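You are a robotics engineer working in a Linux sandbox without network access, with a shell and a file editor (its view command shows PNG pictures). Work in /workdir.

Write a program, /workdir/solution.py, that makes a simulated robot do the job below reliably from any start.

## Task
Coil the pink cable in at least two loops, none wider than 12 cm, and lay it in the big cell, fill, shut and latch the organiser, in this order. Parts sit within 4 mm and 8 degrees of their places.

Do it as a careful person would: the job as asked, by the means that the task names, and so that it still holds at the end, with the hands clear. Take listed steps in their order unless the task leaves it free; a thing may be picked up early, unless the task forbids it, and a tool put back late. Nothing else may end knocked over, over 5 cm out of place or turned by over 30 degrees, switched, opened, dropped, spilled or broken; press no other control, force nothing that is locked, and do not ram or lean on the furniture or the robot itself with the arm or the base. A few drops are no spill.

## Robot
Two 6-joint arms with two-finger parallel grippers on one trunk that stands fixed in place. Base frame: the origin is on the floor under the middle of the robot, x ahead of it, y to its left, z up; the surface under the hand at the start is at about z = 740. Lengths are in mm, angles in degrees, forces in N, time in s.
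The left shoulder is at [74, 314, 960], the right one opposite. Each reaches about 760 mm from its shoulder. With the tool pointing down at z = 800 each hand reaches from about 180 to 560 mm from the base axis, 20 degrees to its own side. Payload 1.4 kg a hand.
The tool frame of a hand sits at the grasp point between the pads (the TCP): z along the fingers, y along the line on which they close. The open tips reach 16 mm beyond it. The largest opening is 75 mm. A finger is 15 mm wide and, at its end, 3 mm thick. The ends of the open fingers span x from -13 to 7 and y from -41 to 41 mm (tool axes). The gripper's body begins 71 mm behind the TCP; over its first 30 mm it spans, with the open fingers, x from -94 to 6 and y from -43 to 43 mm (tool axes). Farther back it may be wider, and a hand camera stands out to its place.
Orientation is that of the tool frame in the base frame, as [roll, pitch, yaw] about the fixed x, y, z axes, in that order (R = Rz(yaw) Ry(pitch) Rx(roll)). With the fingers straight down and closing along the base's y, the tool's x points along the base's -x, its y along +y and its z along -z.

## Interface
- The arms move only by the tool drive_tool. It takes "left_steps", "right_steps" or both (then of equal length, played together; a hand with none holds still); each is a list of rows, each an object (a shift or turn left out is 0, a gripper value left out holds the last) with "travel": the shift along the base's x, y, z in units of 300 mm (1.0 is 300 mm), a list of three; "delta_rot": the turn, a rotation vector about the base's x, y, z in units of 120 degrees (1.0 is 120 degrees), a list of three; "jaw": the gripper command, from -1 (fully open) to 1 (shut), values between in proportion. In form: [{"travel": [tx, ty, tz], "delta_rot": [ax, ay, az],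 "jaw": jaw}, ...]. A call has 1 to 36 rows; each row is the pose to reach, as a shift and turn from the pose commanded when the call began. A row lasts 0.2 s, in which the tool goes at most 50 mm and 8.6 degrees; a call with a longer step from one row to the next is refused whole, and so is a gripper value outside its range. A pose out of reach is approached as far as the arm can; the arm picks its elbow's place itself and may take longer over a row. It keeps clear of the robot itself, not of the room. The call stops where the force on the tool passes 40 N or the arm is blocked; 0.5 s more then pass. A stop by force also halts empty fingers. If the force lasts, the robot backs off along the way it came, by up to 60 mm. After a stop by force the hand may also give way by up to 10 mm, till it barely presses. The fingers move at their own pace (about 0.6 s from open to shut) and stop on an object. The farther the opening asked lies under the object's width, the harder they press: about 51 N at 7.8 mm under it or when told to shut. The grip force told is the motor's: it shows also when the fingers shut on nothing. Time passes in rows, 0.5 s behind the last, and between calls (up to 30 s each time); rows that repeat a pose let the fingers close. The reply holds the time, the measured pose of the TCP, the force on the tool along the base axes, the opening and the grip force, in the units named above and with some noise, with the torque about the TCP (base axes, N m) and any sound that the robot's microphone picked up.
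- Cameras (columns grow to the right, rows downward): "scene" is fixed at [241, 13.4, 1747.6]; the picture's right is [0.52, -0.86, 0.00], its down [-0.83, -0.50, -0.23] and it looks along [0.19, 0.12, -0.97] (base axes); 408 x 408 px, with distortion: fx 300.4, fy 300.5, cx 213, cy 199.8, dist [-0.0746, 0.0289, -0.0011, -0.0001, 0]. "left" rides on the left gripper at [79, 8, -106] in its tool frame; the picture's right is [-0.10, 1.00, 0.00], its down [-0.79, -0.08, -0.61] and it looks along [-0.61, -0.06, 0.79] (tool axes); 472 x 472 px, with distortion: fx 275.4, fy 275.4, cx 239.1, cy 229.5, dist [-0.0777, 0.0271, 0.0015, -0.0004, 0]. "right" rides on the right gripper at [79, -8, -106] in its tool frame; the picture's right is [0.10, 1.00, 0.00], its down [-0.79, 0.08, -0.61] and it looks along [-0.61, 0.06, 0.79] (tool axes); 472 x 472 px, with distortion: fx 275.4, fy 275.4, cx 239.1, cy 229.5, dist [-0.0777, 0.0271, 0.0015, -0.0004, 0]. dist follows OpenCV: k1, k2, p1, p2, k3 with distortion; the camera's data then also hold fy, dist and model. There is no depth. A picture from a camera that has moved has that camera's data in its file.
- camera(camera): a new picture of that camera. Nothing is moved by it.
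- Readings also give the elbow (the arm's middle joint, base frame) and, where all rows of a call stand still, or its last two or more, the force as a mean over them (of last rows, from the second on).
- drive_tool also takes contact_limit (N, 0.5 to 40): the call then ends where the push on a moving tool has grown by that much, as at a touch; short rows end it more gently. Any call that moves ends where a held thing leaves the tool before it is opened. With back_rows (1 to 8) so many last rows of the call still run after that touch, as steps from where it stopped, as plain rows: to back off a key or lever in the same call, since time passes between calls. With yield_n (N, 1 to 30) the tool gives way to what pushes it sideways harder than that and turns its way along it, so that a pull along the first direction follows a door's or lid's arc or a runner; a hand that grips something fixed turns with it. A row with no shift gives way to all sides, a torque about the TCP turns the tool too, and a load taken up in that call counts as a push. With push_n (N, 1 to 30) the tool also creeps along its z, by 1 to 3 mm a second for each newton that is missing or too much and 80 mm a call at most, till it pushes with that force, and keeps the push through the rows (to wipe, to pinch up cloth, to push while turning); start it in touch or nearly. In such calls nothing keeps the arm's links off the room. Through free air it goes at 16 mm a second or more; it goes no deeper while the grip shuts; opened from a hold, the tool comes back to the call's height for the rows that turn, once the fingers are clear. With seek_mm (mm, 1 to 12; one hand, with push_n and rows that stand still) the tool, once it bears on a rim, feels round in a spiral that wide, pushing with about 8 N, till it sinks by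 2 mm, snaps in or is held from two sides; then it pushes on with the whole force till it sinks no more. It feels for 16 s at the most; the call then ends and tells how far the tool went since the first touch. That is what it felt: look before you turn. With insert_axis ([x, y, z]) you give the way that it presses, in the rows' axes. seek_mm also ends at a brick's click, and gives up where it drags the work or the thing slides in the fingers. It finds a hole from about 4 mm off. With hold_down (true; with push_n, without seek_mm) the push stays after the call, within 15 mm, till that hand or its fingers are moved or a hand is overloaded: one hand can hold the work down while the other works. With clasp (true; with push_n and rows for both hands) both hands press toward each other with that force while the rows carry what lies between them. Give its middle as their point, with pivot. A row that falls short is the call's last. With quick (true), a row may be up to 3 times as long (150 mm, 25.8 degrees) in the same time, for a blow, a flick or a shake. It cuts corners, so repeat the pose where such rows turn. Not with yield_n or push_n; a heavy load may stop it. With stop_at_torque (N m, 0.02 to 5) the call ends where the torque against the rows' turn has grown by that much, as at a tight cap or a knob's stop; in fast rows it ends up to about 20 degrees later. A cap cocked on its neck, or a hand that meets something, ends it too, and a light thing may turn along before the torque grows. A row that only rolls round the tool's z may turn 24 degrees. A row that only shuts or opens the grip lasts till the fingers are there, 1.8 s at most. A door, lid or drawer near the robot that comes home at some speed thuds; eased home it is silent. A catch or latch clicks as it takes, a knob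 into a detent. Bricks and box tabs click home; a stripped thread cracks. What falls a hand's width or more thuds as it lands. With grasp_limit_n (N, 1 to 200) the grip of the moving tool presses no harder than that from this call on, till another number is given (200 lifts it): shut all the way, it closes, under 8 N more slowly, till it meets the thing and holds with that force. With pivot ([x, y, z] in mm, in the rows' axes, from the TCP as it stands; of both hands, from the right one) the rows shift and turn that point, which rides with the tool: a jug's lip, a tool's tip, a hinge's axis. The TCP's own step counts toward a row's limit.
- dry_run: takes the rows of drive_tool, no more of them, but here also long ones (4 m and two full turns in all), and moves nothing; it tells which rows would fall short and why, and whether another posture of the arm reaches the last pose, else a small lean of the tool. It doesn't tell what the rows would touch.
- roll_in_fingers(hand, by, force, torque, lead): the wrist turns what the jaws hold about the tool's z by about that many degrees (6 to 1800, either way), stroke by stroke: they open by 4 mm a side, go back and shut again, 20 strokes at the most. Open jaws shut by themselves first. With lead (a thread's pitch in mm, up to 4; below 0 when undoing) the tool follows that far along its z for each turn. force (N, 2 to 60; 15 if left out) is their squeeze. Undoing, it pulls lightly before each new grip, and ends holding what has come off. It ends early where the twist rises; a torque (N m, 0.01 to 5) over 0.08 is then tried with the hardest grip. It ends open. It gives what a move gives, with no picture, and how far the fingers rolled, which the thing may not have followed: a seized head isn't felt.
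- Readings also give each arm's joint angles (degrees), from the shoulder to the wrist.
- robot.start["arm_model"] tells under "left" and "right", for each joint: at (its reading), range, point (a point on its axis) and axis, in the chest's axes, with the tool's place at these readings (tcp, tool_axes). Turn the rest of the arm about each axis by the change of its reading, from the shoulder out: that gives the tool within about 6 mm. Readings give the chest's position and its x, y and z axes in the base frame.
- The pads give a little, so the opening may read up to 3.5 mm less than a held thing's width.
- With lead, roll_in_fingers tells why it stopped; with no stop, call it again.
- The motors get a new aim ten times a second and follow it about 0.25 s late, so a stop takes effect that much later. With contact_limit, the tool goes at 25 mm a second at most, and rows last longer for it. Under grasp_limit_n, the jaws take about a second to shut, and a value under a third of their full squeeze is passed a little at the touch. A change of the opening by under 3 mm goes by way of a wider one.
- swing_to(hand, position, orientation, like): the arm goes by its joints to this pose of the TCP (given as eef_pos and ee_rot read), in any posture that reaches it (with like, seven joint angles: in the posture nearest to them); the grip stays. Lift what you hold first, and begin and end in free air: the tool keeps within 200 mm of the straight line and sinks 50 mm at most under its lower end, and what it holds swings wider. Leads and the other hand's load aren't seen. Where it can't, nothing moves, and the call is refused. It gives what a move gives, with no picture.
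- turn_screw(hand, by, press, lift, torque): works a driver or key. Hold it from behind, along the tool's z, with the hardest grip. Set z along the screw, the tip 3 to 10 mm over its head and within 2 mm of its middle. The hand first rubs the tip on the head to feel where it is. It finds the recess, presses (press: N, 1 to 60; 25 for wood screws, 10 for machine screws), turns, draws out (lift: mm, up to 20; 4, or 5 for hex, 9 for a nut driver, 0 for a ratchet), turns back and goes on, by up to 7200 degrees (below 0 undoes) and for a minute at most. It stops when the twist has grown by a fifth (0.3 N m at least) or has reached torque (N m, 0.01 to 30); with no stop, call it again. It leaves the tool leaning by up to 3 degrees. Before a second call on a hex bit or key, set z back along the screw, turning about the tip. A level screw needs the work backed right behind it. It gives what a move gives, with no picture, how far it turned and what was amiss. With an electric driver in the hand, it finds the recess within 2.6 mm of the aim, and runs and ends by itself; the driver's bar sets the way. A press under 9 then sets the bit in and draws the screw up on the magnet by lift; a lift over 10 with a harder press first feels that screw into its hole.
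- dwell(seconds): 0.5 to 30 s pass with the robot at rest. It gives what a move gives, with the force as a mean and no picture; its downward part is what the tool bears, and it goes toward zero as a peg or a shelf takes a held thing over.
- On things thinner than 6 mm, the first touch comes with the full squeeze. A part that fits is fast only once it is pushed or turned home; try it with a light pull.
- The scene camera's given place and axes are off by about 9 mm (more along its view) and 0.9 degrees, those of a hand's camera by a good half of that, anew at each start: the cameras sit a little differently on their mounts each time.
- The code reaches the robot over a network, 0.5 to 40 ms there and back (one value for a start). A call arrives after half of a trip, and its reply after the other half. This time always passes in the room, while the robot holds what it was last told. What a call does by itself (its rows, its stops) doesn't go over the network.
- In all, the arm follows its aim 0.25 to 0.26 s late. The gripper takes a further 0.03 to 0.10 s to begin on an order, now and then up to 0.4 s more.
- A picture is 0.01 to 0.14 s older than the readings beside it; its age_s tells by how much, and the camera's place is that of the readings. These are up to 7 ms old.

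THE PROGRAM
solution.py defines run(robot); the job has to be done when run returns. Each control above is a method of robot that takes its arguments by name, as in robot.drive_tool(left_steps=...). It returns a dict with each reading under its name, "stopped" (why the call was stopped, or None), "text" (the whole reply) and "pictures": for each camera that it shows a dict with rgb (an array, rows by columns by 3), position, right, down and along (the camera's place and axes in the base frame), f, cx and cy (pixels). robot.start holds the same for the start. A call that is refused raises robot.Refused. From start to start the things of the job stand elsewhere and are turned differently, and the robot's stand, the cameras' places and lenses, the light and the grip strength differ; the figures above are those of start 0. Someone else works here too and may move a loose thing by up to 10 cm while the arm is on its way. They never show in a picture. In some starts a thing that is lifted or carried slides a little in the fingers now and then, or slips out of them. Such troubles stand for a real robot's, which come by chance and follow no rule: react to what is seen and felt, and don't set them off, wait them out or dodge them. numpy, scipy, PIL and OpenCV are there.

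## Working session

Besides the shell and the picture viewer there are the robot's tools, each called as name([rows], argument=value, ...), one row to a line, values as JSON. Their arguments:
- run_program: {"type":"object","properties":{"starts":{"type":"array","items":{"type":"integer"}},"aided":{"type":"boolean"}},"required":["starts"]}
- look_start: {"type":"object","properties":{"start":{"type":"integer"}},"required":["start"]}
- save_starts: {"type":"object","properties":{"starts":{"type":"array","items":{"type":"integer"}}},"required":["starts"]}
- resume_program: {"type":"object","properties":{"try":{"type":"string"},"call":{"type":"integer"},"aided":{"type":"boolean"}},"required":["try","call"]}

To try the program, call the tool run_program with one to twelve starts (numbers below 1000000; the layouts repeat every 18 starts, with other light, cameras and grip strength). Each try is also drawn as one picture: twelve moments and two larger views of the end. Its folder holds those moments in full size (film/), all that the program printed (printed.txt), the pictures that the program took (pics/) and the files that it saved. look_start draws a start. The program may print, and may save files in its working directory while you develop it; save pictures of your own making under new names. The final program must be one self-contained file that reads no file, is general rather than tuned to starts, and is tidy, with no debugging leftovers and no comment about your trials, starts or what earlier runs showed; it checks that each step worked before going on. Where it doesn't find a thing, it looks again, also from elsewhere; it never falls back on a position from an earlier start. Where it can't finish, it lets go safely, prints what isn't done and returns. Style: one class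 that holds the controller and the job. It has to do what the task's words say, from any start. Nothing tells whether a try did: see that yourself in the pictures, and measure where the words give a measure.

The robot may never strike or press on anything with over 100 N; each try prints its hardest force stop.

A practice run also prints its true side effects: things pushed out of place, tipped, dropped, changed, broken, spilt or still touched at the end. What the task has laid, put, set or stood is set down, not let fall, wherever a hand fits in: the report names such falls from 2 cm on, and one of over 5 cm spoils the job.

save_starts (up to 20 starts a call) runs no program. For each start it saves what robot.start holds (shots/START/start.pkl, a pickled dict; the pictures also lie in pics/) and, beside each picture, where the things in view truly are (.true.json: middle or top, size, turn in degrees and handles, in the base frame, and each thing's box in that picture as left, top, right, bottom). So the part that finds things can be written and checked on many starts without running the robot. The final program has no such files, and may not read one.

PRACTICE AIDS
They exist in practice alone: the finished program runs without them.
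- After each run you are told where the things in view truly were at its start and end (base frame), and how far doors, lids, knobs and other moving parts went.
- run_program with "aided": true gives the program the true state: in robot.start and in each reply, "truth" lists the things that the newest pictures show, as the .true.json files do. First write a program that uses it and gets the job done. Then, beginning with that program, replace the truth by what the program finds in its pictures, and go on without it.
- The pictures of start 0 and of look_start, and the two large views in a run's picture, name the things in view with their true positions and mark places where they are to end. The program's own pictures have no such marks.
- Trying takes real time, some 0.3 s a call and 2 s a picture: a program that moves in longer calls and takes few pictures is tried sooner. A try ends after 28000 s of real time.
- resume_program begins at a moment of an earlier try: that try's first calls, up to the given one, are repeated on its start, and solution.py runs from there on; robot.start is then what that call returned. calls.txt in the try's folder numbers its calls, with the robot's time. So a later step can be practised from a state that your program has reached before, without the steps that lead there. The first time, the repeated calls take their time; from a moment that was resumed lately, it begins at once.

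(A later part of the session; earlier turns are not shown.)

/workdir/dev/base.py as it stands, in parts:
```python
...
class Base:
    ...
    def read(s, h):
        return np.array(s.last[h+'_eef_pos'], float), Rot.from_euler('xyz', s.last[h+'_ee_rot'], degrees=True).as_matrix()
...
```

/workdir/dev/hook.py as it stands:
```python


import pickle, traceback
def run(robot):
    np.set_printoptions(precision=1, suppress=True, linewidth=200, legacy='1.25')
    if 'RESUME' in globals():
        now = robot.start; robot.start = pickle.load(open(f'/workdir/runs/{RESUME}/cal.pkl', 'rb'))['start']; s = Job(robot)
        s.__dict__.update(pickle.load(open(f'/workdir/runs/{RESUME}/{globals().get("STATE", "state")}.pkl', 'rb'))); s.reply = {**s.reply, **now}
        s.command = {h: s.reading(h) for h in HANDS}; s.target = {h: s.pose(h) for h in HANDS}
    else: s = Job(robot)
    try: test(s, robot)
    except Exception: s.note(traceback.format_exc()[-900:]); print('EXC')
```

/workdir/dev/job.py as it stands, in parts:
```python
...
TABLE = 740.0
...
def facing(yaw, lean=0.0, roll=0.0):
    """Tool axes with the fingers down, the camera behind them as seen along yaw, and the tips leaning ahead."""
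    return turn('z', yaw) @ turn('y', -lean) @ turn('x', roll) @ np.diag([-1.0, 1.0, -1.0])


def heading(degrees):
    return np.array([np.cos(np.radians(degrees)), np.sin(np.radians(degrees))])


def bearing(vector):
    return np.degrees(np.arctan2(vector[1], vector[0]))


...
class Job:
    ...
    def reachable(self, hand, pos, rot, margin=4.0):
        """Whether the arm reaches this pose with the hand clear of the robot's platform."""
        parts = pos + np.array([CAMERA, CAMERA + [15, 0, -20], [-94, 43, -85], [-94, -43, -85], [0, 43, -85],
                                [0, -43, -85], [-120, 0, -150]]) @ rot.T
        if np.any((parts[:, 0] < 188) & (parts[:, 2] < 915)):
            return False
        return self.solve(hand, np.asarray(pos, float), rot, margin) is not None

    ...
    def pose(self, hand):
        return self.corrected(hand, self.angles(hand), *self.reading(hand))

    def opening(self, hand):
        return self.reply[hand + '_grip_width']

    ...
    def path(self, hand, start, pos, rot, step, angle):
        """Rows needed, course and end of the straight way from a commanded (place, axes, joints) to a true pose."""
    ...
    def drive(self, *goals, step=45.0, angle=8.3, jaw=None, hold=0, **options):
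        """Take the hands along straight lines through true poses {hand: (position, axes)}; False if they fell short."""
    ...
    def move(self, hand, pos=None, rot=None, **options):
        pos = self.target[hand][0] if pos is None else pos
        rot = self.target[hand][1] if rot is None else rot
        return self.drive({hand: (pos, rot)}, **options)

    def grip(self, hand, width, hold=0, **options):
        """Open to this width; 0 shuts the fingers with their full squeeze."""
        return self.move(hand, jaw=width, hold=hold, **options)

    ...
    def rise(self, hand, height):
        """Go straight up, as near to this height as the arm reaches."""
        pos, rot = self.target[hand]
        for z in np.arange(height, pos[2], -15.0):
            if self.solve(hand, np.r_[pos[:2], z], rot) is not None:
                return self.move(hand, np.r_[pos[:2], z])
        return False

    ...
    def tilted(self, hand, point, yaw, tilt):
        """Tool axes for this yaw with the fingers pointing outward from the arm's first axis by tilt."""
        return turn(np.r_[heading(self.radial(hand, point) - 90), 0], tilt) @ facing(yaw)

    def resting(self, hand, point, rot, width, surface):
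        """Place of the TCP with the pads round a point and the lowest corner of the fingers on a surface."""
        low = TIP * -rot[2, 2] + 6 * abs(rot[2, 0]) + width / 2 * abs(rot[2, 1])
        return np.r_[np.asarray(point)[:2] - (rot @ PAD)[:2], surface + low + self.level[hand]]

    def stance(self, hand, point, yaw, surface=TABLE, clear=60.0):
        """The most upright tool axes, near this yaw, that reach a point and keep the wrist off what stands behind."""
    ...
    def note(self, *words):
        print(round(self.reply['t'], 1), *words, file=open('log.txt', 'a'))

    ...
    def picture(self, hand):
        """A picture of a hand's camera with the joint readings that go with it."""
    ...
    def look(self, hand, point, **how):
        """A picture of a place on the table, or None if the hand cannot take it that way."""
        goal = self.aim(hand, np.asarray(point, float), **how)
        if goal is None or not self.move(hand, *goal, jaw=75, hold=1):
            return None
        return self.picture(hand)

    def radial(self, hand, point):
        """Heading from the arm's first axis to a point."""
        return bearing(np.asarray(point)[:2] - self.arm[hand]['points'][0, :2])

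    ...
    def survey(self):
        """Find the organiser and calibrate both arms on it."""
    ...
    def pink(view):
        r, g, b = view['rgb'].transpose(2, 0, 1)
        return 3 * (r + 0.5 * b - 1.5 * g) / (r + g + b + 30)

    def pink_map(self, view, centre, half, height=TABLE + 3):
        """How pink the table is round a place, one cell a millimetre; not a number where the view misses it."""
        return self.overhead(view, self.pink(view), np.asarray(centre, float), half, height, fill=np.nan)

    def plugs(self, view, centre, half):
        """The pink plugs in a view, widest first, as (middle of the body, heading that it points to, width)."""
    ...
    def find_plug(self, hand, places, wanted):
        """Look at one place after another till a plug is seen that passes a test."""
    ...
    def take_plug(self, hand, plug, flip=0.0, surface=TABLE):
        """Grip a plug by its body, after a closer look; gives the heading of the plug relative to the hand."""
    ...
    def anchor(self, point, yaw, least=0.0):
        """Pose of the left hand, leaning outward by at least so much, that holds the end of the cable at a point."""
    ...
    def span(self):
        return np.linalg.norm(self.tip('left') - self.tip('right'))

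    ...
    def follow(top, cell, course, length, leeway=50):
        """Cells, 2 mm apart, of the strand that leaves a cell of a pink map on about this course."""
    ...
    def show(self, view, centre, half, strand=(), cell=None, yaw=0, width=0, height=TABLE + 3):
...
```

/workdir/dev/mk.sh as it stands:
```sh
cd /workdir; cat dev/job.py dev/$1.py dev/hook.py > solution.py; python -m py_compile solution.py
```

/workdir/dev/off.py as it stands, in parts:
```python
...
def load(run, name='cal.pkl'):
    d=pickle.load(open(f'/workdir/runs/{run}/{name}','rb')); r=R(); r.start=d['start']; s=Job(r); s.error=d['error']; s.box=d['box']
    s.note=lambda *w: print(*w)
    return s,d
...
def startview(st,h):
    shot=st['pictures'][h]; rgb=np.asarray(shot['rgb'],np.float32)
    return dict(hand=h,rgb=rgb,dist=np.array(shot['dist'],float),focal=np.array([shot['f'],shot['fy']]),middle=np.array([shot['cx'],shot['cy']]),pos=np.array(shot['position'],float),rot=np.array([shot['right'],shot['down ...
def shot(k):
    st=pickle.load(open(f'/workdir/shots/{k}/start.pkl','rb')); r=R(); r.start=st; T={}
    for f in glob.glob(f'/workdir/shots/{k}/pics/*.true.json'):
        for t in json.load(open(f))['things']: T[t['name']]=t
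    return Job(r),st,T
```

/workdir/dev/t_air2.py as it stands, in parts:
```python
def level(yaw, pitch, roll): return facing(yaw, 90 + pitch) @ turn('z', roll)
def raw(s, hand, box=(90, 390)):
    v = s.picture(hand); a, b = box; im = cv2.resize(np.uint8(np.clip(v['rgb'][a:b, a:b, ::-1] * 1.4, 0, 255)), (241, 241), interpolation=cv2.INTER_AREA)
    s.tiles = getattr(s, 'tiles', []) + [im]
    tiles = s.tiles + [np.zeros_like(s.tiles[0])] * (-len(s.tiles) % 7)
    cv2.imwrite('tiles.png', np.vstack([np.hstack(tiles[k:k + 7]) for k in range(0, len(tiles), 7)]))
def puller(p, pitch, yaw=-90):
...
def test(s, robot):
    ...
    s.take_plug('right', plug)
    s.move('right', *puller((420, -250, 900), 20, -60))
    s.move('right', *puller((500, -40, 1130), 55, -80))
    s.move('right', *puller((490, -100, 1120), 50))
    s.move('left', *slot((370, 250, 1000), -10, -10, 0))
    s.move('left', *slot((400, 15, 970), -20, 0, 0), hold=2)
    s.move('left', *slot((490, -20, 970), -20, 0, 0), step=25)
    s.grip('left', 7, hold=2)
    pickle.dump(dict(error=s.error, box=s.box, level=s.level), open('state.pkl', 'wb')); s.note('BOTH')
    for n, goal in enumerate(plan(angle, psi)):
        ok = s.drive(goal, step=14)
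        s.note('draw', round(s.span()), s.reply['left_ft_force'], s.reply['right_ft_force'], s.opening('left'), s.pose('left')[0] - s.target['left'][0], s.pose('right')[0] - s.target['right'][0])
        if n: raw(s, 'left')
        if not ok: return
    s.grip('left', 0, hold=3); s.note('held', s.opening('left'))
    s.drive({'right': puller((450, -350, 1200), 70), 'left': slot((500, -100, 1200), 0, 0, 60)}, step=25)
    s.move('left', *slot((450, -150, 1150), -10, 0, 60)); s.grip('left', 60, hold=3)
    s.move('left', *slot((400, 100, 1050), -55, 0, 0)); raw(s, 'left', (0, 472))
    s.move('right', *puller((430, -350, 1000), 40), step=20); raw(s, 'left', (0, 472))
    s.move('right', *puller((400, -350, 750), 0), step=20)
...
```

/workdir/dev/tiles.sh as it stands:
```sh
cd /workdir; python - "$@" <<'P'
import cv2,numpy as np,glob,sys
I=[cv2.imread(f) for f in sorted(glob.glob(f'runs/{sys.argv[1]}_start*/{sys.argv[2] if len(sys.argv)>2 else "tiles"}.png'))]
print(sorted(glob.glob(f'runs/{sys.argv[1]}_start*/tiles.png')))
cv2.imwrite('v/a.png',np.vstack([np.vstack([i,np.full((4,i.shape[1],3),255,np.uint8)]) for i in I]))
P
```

View /workdir/v/a.png

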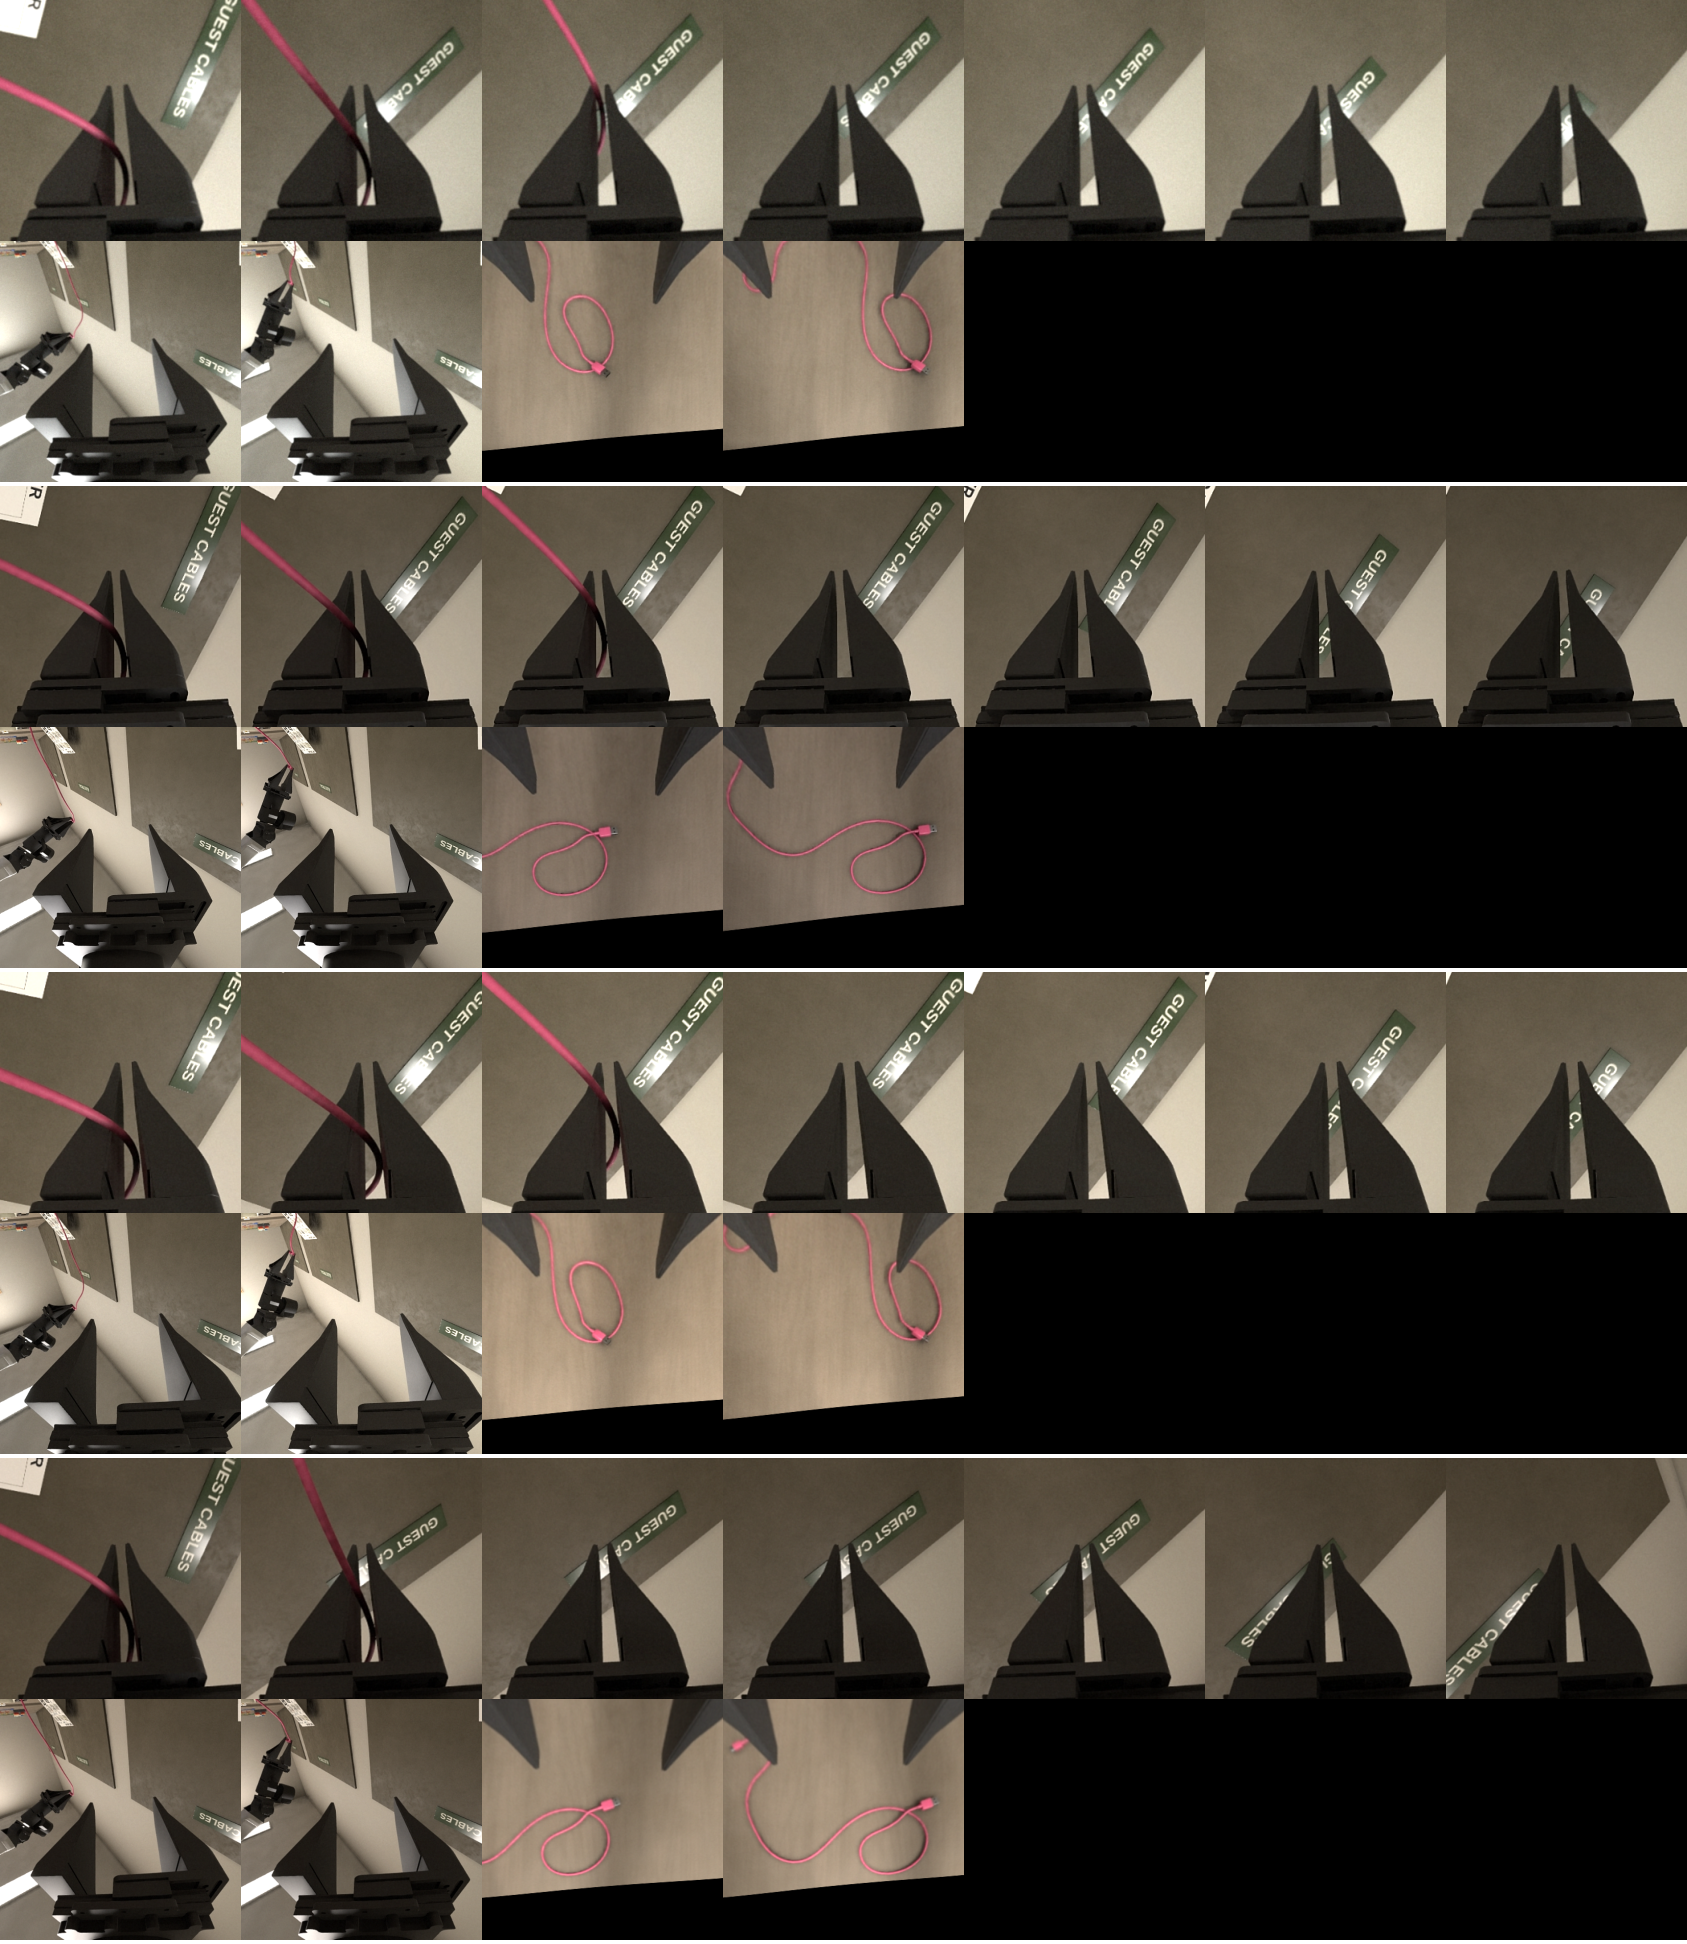

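```bash
cd /workdir
cat > dev/t_slot.py <<'E'

def raw(s, hand, box=(90, 390)):
    v = s.picture(hand); a, b = box; im = cv2.resize(np.uint8(np.clip(v['rgb'][a:b, a:b, ::-1] * 1.4, 0, 255)), (241, 241), interpolation=cv2.INTER_AREA)
    s.tiles = getattr(s, 'tiles', []) + [im]
    tiles = s.tiles + [np.zeros_like(s.tiles[0])] * (-len(s.tiles) % 7)
    cv2.imwrite('tiles.png', np.vstack([np.hstack(tiles[k:k + 7]) for k in range(0, len(tiles), 7)]))
def clearance(s, point):
    d = np.asarray(point)[..., :2] - s.box[:2]
    left, back = d @ heading(s.box[2] + 90), d @ heading(s.box[2])
    return np.hypot(np.maximum(np.abs(left - 33) - 102, 0), np.maximum(np.abs(back - 70) - 142, 0))
def handspot(s):
    c = [np.array([x, y], float) for x in range(290, 400, 10) for y in range(-330, 0, 10)]
    c = [p for p in c if clearance(s, p + np.outer([-20, 0, 60, 120, 200], heading(-45))).min() > 60 and p[1] < s.box[1]]
    return min(c, key=lambda p: np.linalg.norm(p - [60, 300]))
def test(s, robot):
    import os
    views = s.survey()
    pickle.dump(dict(views=views, error=s.error, box=s.box, start={k: v for k, v in robot.start.items() if k != 'pictures'}), open('cal.pkl', 'wb'))
    angle, gap = [(55, 7), (65, 7), (75, 7), (85, 9)][int(os.getcwd().split('start')[-1]) // 18 % 4]
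    s.note('variant', angle, gap)
    plug = s.find_plug('right', [(470, -200), (480, -360), (480, -60)], lambda plug: plug[2] > 14.5)
    s.take_plug('right', plug)
    spot = handspot(s)
    yaw = min(135, s.radial('right', spot) + 105)
    far = spot + 300 * heading(-50)
    s.move('right', [min(s.target['right'][0][0], 450), s.target['right'][0][1], 880])
    s.move('right', np.r_[far, 1010], s.tilted('right', far, 60, 35))
    rot = facing(yaw)
    pos = s.resting('right', spot, rot, 32, TABLE + 5)
    s.move('right', pos + [0, 0, 25], rot, step=30); s.move('right', pos, step=12)
    s.grip('right', 32); s.rise('right', 830)
    view = s.look('right', spot + 60 * heading(-45), yaw=0, height=900)
    plug = min(s.plugs(view, spot, 130), key=lambda p: np.linalg.norm(p[0] - spot))
    top = s.pink_map(view, spot, 220)
    cells = s.follow(top, plug[0] - 16 * heading(plug[1]) - spot + 220, plug[1] + 180, 150)
    s.show(view, spot, 220, cells)
    s.note('laid', spot, plug, len(cells))
    point, course = cells[56] - 220 + spot, bearing(cells[61] - cells[51])
    s.move('right', [330, -420, 900], facing(-20))
    if not s.take_plug('left', plug, 180): return s.note('no left')
    s.move('left', *s.anchor(np.r_[plug[0], 748], plug[1] - 180, 40), step=20)
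    view = s.look('right', point + [20, -40], yaw=0, height=900)
    if view:
        top = s.pink_map(view, spot, 220); pink = np.argwhere(np.nan_to_num(top) > 0.5) - 220 + spot
        point = pink[np.linalg.norm(pink - point, axis=1).argmin()]; near = pink[np.linalg.norm(pink - point, axis=1) < 12]; point = near.mean(0)
        s.show(view, spot, 220, cell=point - spot + 220, yaw=course, width=36)
    rot = facing(np.clip(course, -60, -10))
    pos = s.resting('right', point, rot, 36, TABLE)
    s.move('right', pos + [0, 0, 45], rot, jaw=36); s.move('right', pos + [0, 0, 9], step=20)
    lag = np.clip(s.pose('right')[0] - s.target['right'][0], -8, 8)
    for deeper in (4, 8, 12):
        s.move('right', pos - lag - [0, 0, deeper], step=5, hold=1)
        above = s.pose('right')[0][2] - pos[2]
        if above + deeper > 2.0: break
    s.level['right'] += np.clip(above, -4, 4)
    s.grip('right', gap, hold=2)
    floor = s.target['right'][0][2] + 1
    s.note('slot', point, course, lag, above, deeper, floor); raw(s, 'right')
    pickle.dump(dict(error=s.error, box=s.box, level=s.level), open('state.pkl', 'wb')); s.note('BOTH')
    bench = np.array([400., -400]); L0 = plug[0]; end = np.array([400., 470])
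    for n, u in enumerate((0.03, 0.15, 0.3, 0.5, 0.7, 0.9, 1.0)):
        S = point + (bench - point) * min(1, 2 * u); P = L0 + (end - L0) * u
        d = np.linalg.norm(P - S); pull = bearing(P - S)
        ok = s.drive({'right': (np.r_[S, floor], facing(pull - 180 + angle)), 'left': s.anchor(np.r_[P, 765 + 0.22 * d], pull - 180, 40 * (1 - u))}, step=12)
        s.note('draw', round(s.span()), s.reply['left_ft_force'], s.reply['right_ft_force'], s.opening('right'), s.pose('left')[0] - s.target['left'][0], s.pose('right')[0] - s.target['right'][0])
        if n in (1, 2, 3, 4, 6): raw(s, 'right')
        if not ok: return
    s.grip('right', 0, hold=3); s.note('held', s.opening('right'))
    s.move('right', s.target['right'][0] + [0, 0, 12])
    C = bench + [20, 0]; R = 42
    s.drive(*[{'right': (np.r_[C + R * heading(y - 90), floor + 12], facing(y)), 'left': s.anchor([400, 470 - 25 - 1.0 * (y + 90), 900], -90, 0)} for y in range(-30, 91, 30)], step=20)
    s.move('right', s.target['right'][0] - [0, 0, 7], step=10); s.grip('right', 30); s.rise('right', 850)
    for y in (265, 130, 0):
        s.move('left', *s.anchor((400, y, 820), -90, 0), step=20)
        v = s.look('right', (410, -350), yaw=0, height=950)
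        if v: s.show(v, np.array([410, -330]), 200)
E
cat > /tmp/c.py <<'E'
import sys; sys.path.insert(0,'/workdir/dev')
from off import *
s,d=load('026_start13')
exec(open('/workdir/dev/t_slot.py').read())
for k in range(18):
    _,_,T=shot(k)
    if 'big cell' not in T: continue
    c=T['big cell']; s.box=np.r_[c['top'][:2],c['yaw']+90]
    spot=handspot(s); far=spot+300*heading(-50); yaw = min(135, s.radial('right', spot) + 105)
    r=s.stance('left',spot,yaw-180)
    print(k,s.box,spot,round(yaw),s.reachable('right',np.r_[far,1010],s.tilted('right',far,60,35)),s.reachable('right',np.r_[spot,758],facing(yaw)),None if r is None else round(np.degrees(np.arccos(-r[2,2]))),T.get('wide pink plug',{}).get('centre'))
E
python /tmp/c.py; sh dev/mk.sh t_slot
```

```text
0 [400.  96.   9.] [290. -20.] 135 True True 0 [600.0, -125.0, 744.0]
1 [299.   6. -14.] [ 290. -140.] 135 True True 10 [483.0, -261.0, 744.0]
2 [382.  11.   9.] [ 290. -130.] 135 True True 10 [490.0, -249.0, 744.0]
3 [265.  21. -24.] [ 290. -140.] 135 True True 10 [473.0, -145.0, 744.0]
4 [332. -38.   0.] [ 290. -190.] 131 True True 20 [448.0, -336.0, 744.0]
5 [258.  -6.  23.] [ 300. -150.] 135 True True 10 [523.0, -162.0, 744.0]
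6 [322. -91. -10.] [ 290. -230.] 122 True True 30 [545.0, -359.0, 744.0]
7 [289.  10. -28.] [ 290. -150.] 135 True True 10 [431.0, -223.0, 744.0]
8 [295. -10.   1.] [ 290. -160.] 135 True True 10 [427.0, -209.0, 744.0]
9 [240. 100. -34.] [ 290. -100.] 135 True True 0 [451.0, -177.0, 744.0]
10 [355. 145.  23.] [290. -10.] 135 True True 0 [511.0, -184.0, 744.0]
11 [419. -26.  21.] [ 290. -120.] 135 True True 0 [417.0, -241.0, 744.0]
12 [292. 122.  35.] [290. -50.] 135 True True 0 [509.0, -24.0, 744.0]
13 [363.  90. -10.] [290. -40.] 135 True True 0 [401.0, -70.0, 744.0]
14 [257. -89.  -4.] [ 290. -240.] 120 True True 30 [380.0, -243.0, 744.0]
15 [261.  31. -21.] [ 290. -130.] 135 True True 10 [454.0, -205.0, 744.0]
16 [277. -73.   4.] [ 290. -220.] 124 True True 20 [461.0, -178.0, 744.0]
17 [306.  34.   4.] [ 290. -120.] 135 True True 0 [501.0, -244.0, 744.0]
```

run_program(starts=[13,31,49,67], aided=true)

```text
start 13: the program ran to its end; ended at 83 s after 64 calls; force stops 0; side effects: guest lead a is still touched; picture: runs/029_start13/film.png
truly, at the start (base frame, mm): pink cable middle [277.0, -136.0, 742.0]; big cell top [363.0, 90.0, 742.0], turned -100.0 degrees; guest cable organiser middle [366.0, 123.0, 753.0], turned -100.0 degrees; strapped white cable middle [410.0, 183.0, 752.0], turned -100.0 degrees; strapped white cable middle [439.0, 411.0, 750.0], turned 117.0 degrees; small pink plug middle [364.0, -117.0, 743.0], turned -127.0 degrees; wide pink plug middle [401.0, -70.0, 744.0], turned -127.0 degrees; organiser lid middle [497.0, 101.0, 751.0], turned to 188.4 degrees (shut 0.0, open 200.0)
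truly, at the end (base frame, mm): pink cable middle [343.0, -178.0, 749.0]; big cell top [363.0, 90.0, 742.0], turned -100.0 degrees; guest cable organiser middle [366.0, 123.0, 753.0], turned -100.0 degrees; strapped white cable middle [410.0, 183.0, 752.0], turned -100.0 degrees; strapped white cable middle [439.0, 411.0, 750.0], turned 117.0 degrees; wide pink plug middle [294.0, -52.0, 751.0], turned -115.0 degrees; small pink plug middle [364.0, -117.0, 743.0], turned -126.0 degrees; right organiser latch middle [560.0, 33.0, 743.0], turned to 88.0 degrees (shut 0.0, open 110.0); organiser lid middle [497.0, 101.0, 751.0], turned to 188.4 degrees (shut 0.0, open 200.0); left organiser latch middle [578.0, 143.0, 743.0], turned to 88.0 degrees (shut 0.0, open 110.0); leaflet middle [719.0, 193.0, 873.0], turned -75.0 degrees
truly, parts that move: organiser lid turns from 0 (shut) to 200 (open) degrees: 188.4 at the start, 188.4 to 188.4 on the way, 188.4 at the end; right organiser latch turns from 0 (shut) to 110 (open) degrees: 88 at the start, 88 to 88 on the way, 88 at the end; left organiser latch turns from 0 (shut) to 110 (open) degrees: 88 at the start, 88 to 88 on the way, 88 at the end

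start 31: the program ran to its end; ended at 81 s after 62 calls; force stops 0; side effects: guest lead a is still touched; picture: runs/029_start31/film.png
truly, at the start (base frame, mm): pink cable middle [277.0, -136.0, 742.0]; big cell top [363.0, 90.0, 742.0], turned -100.0 degrees; guest cable organiser middle [366.0, 123.0, 753.0], turned -100.0 degrees; strapped white cable middle [410.0, 183.0, 752.0], turned -100.0 degrees; strapped white cable middle [439.0, 411.0, 750.0], turned 117.0 degrees; small pink plug middle [364.0, -117.0, 743.0], turned -127.0 degrees; wide pink plug middle [401.0, -70.0, 744.0], turned -127.0 degrees; organiser lid middle [497.0, 101.0, 751.0], turned to 188.4 degrees (shut 0.0, open 200.0); leaflet middle [719.0, 193.0, 873.0], turned -75.0 degrees
truly, at the end (base frame, mm): pink cable middle [343.0, -179.0, 748.0]; big cell top [363.0, 90.0, 742.0], turned -100.0 degrees; guest cable organiser middle [366.0, 123.0, 753.0], turned -100.0 degrees; strapped white cable middle [410.0, 183.0, 752.0], turned -100.0 degrees; strapped white cable middle [439.0, 411.0, 750.0], turned 117.0 degrees; wide pink plug middle [292.0, -60.0, 752.0], turned -117.0 degrees; small pink plug middle [364.0, -118.0, 743.0], turned -126.0 degrees; right organiser latch middle [560.0, 33.0, 743.0], turned to 88.0 degrees (shut 0.0, open 110.0); organiser lid middle [497.0, 101.0, 751.0], turned to 188.4 degrees (shut 0.0, open 200.0); left organiser latch middle [578.0, 143.0, 743.0], turned to 88.0 degrees (shut 0.0, open 110.0); leaflet middle [719.0, 193.0, 873.0], turned -75.0 degrees
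truly, parts that move: organiser lid turns from 0 (shut) to 200 (open) degrees: 188.4 at the start, 188.4 to 188.4 on the way, 188.4 at the end; right organiser latch turns from 0 (shut) to 110 (open) degrees: 88 at the start, 88 to 88 on the way, 88 at the end; left organiser latch turns from 0 (shut) to 110 (open) degrees: 88 at the start, 88 to 88 on the way, 88 at the end

start 49: the program ran to its end; ended at 80 s after 62 calls; force stops 0; side effects: guest lead a is still touched; picture: runs/029_start49/film.png
truly, at the start (base frame, mm): pink cable middle [277.0, -136.0, 742.0]; big cell top [363.0, 90.0, 742.0], turned -100.0 degrees; guest cable organiser middle [366.0, 123.0, 753.0], turned -100.0 degrees; strapped white cable middle [410.0, 183.0, 752.0], turned -100.0 degrees; strapped white cable middle [439.0, 411.0, 750.0], turned 117.0 degrees; small pink plug middle [364.0, -117.0, 743.0], turned -127.0 degrees; wide pink plug middle [401.0, -70.0, 744.0], turned -127.0 degrees; organiser lid middle [497.0, 101.0, 751.0], turned to 188.4 degrees (shut 0.0, open 200.0)
truly, at the end (base frame, mm): pink cable middle [338.0, -174.0, 749.0]; big cell top [363.0, 90.0, 742.0], turned -100.0 degrees; guest cable organiser middle [366.0, 123.0, 753.0], turned -100.0 degrees; strapped white cable middle [410.0, 183.0, 752.0], turned -100.0 degrees; strapped white cable middle [439.0, 411.0, 750.0], turned 117.0 degrees; wide pink plug middle [287.0, -45.0, 762.0], turned -107.0 degrees; small pink plug middle [364.0, -117.0, 743.0], turned -127.0 degrees; organiser lid middle [497.0, 101.0, 751.0], turned to 188.4 degrees (shut 0.0, open 200.0); leaflet middle [719.0, 193.0, 873.0], turned -75.0 degrees
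truly, parts that move: organiser lid turns from 0 (shut) to 200 (open) degrees: 188.4 at the start, 188.4 to 188.4 on the way, 188.4 at the end; right organiser latch turns from 0 (shut) to 110 (open) degrees: 88 at the start, 88 to 88 on the way, 88 at the end; left organiser latch turns from 0 (shut) to 110 (open) degrees: 88 at the start, 88 to 88 on the way, 88 at the end

start 67: the program ran to its end; ended at 79 s after 62 calls; force stops 0; side effects: guest lead a is still touched; picture: runs/029_start67/film.png
truly, at the start (base frame, mm): pink cable middle [277.0, -136.0, 742.0]; big cell top [362.0, 90.0, 742.0], turned -100.0 degrees; guest cable organiser middle [366.0, 123.0, 753.0], turned -100.0 degrees; strapped white cable middle [410.0, 183.0, 752.0], turned -100.0 degrees; strapped white cable middle [439.0, 412.0, 750.0], turned 117.0 degrees; small pink plug middle [364.0, -117.0, 743.0], turned -127.0 degrees; wide pink plug middle [401.0, -70.0, 744.0], turned -127.0 degrees; organiser lid middle [497.0, 101.0, 751.0], turned to 188.4 degrees (shut 0.0, open 200.0)
truly, at the end (base frame, mm): pink cable middle [345.0, -179.0, 748.0]; big cell top [362.0, 90.0, 742.0], turned -100.0 degrees; guest cable organiser middle [366.0, 123.0, 753.0], turned -100.0 degrees; strapped white cable middle [410.0, 183.0, 752.0], turned -100.0 degrees; strapped white cable middle [439.0, 412.0, 750.0], turned 117.0 degrees; wide pink plug middle [296.0, -57.0, 752.0], turned -117.0 degrees; small pink plug middle [364.0, -117.0, 743.0], turned -126.0 degrees; right organiser latch middle [560.0, 33.0, 743.0], turned to 88.0 degrees (shut 0.0, open 110.0); organiser lid middle [497.0, 101.0, 751.0], turned to 188.4 degrees (shut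 0.0, open 200.0); left organiser latch middle [578.0, 144.0, 743.0], turned to 88.0 degrees (shut 0.0, open 110.0); leaflet middle [719.0, 193.0, 873.0], turned -75.0 degrees
truly, parts that move: organiser lid turns from 0 (shut) to 200 (open) degrees: 188.4 at the start, 188.4 to 188.4 on the way, 188.4 at the end; right organiser latch turns from 0 (shut) to 110 (open) degrees: 88 at the start, 88 to 88 on the way, 88 at the end; left organiser latch turns from 0 (shut) to 110 (open) degrees: 88 at the start, 88 to 88 on the way, 88 at the end
```

```bash
cd /workdir; for k in 13 31 49 67; do sed -n '/variant/,$p' runs/029_start$k/log.txt | grep -vE 'plug|pinch' | cut -c1-190; done; sh dev/tiles.sh 029
```

```text
37.3 variant 55 7
47.4 held 14.4
63.2 laid [290. -50.] (array([293.6, -54.2]), 159.2668687468287, 15.492422502470642) 75
73.6 held 14.1
76.1 short: 10 ["left hand out of reach, approached as far as the arm can: row 5 (row 5: the arm would meet the robot's body; short by 8.0 mm and 7.0 degrees)", "left joints allow a turn abo
79.5 short: 58 ['right hand out of reach, approached as far as the arm can: row 2 (row 2: the arm would meet the other arm; short by 15.0 mm and 2.0 degrees)', "right joints allow a turn abo
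80.2 short: 92 ['right hand out of reach, approached as far as the arm can: row 1 (row 1: the arm would meet the other arm; short by 18.0 mm and 0.0 degrees)', "right joints allow a turn abo
81.0 short: 55 ['right hand out of reach, approached as far as the arm can: row 1 (row 1: the arm would meet the other arm; short by 4.0 mm and 0.0 degrees)', "right joints allow a turn abou
82.3 slot [424.1 -59.6] -17.040068187984986 [0. 0. 0.] 96.53806612625385 4 852.0384755598295
82.3 BOTH
83.1 short: 41 ["left hand out of reach, approached as far as the arm can: row 1 (row 1: the arm would meet the robot's body; short by 6.0 mm and 1.0 degrees)", "left joints allow a turn abo
83.1 draw 158 [0.0, -1.9, 0.3] [-3.0, -2.5, -0.3] 6.1 [0. 0. 0.] [0. 0. 0.]
35.6 variant 65 7
45.6 held 14.2
60.9 laid [290. -50.] (array([292.1, -64.5]), 163.2873005488958, 16.08800749063506) 75
71.3 held 15.4
73.8 short: 10 ["left hand out of reach, approached as far as the arm can: row 5 (row 5: the arm would meet the robot's body; short by 9.0 mm and 8.0 degrees)", "left joints allow a turn abo
77.2 short: 65 ['right hand out of reach, approached as far as the arm can: row 2 (row 2: the arm would meet the other arm; short by 22.0 mm and 3.0 degrees)', "right joints allow a turn abo
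77.9 short: 98 ['right hand out of reach, approached as far as the arm can: row 1 (row 1: the arm would meet the other arm; short by 19.0 mm and 0.0 degrees)', "right joints allow a turn abo
78.7 short: 57 ['right hand out of reach, approached as far as the arm can: row 1 (row 1: the arm would meet the other arm; short by 4.0 mm and 0.0 degrees)', "right joints allow a turn abou
80.0 slot [422.1 -65.7] -13.61920961614019 [0. 0. 0.] 101.98922266868055 4 857.7041690876314
80.0 BOTH
80.8 short: 41 ["left hand out of reach, approached as far as the arm can: row 1 (row 1: the arm would meet the robot's body; short by 4.0 mm and 1.0 degrees)", "left joints allow a turn abo
80.8 draw 165 [-0.1, -1.2, 1.5] [-3.1, -1.6, -0.7] 6.1 [0. 0. 0.] [0. 0. 0.]
34.3 variant 75 7
45.0 held 14.5
60.3 laid [290. -40.] (array([294.3, -45.8]), 168.31588441738793, 16.08800749063506) 75
70.8 held 14.8
73.1 short: 15 ["left hand out of reach, approached as far as the arm can: row 4 (row 4: the arm would meet the robot's body; short by 10.0 mm and 8.0 degrees)", "left joints allow a turn ab
75.3 short: 6 ['right hand out of reach, approached as far as the arm can: row 8 (row 8: the arm would meet the other arm; short by 8.0 mm and 1.0 degrees)', "right joints allow a turn about
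76.0 short: 114 ['right hand out of reach, approached as far as the arm can: row 1 (row 1: the arm would meet the other arm; short by 36.0 mm and 6.0 degrees)', "right joints allow a turn ab
76.7 short: 145 ['right hand out of reach, approached as far as the arm can: row 1 (row 1: the arm would meet the other arm; short by 19.0 mm and 0.0 degrees)', "right joints allow a turn ab
77.5 short: 83 ['right hand out of reach, approached as far as the arm can: row 1 (row 1: the arm would meet the other arm; short by 5.0 mm and 0.0 degrees)', "right joints allow a turn abou
78.8 slot [420.6 -50.3] -14.890668360447492 [0. 0. 0.] 147.6323321401917 4 902.0545461251368
78.8 BOTH
79.8 short: 33 ["left hand out of reach, approached as far as the arm can: row 2 (row 2: the arm would meet the robot's body; short by 7.0 mm and 4.0 degrees)", "left joints allow a turn abo
79.8 draw 181 [1.5, -1.9, -0.4] [0.3, -0.1, 0.3] 7.5 [0. 0. 0.] [0. 0. 0.]
33.9 variant 85 9
43.9 held 14.3
59.3 laid [290. -50.] (array([293. , -60.3]), 162.41122777072877, 16.08800749063506) 75
69.6 held 15.2
72.1 short: 8 ["left hand out of reach, approached as far as the arm can: row 5 (row 5: the arm would meet the robot's body; short by 8.0 mm and 7.0 degrees)", "left joints allow a turn abou
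75.4 short: 58 ['right hand out of reach, approached as far as the arm can: row 2 (row 2: the arm would meet the other arm; short by 14.0 mm and 2.0 degrees)', "right joints allow a turn abo
76.1 short: 92 ['right hand out of reach, approached as far as the arm can: row 1 (row 1: the arm would meet the other arm; short by 18.0 mm and 0.0 degrees)', "right joints allow a turn abo
76.8 short: 55 ['right hand out of reach, approached as far as the arm can: row 1 (row 1: the arm would meet the other arm; short by 4.0 mm and 0.0 degrees)', "right joints allow a turn abou
78.2 slot [424.  -62.5] -15.694193276571667 [0. 0. 0.] 96.9124559611131 4 852.7938077441922
78.2 BOTH
78.9 short: 42 ["left hand out of reach, approached as far as the arm can: row 1 (row 1: the arm would meet the robot's body; short by 3.0 mm and 0.0 degrees)", "left joints allow a turn abo
78.9 draw 160 [0.2, -1.4, 0.0] [-2.1, -0.2, 0.5] 9.9 [0. 0. 0.] [0. 0. 0.]
['runs/029_start13/tiles.png', 'runs/029_start31/tiles.png', 'runs/029_start49/tiles.png', 'runs/029_start67/tiles.png']
```

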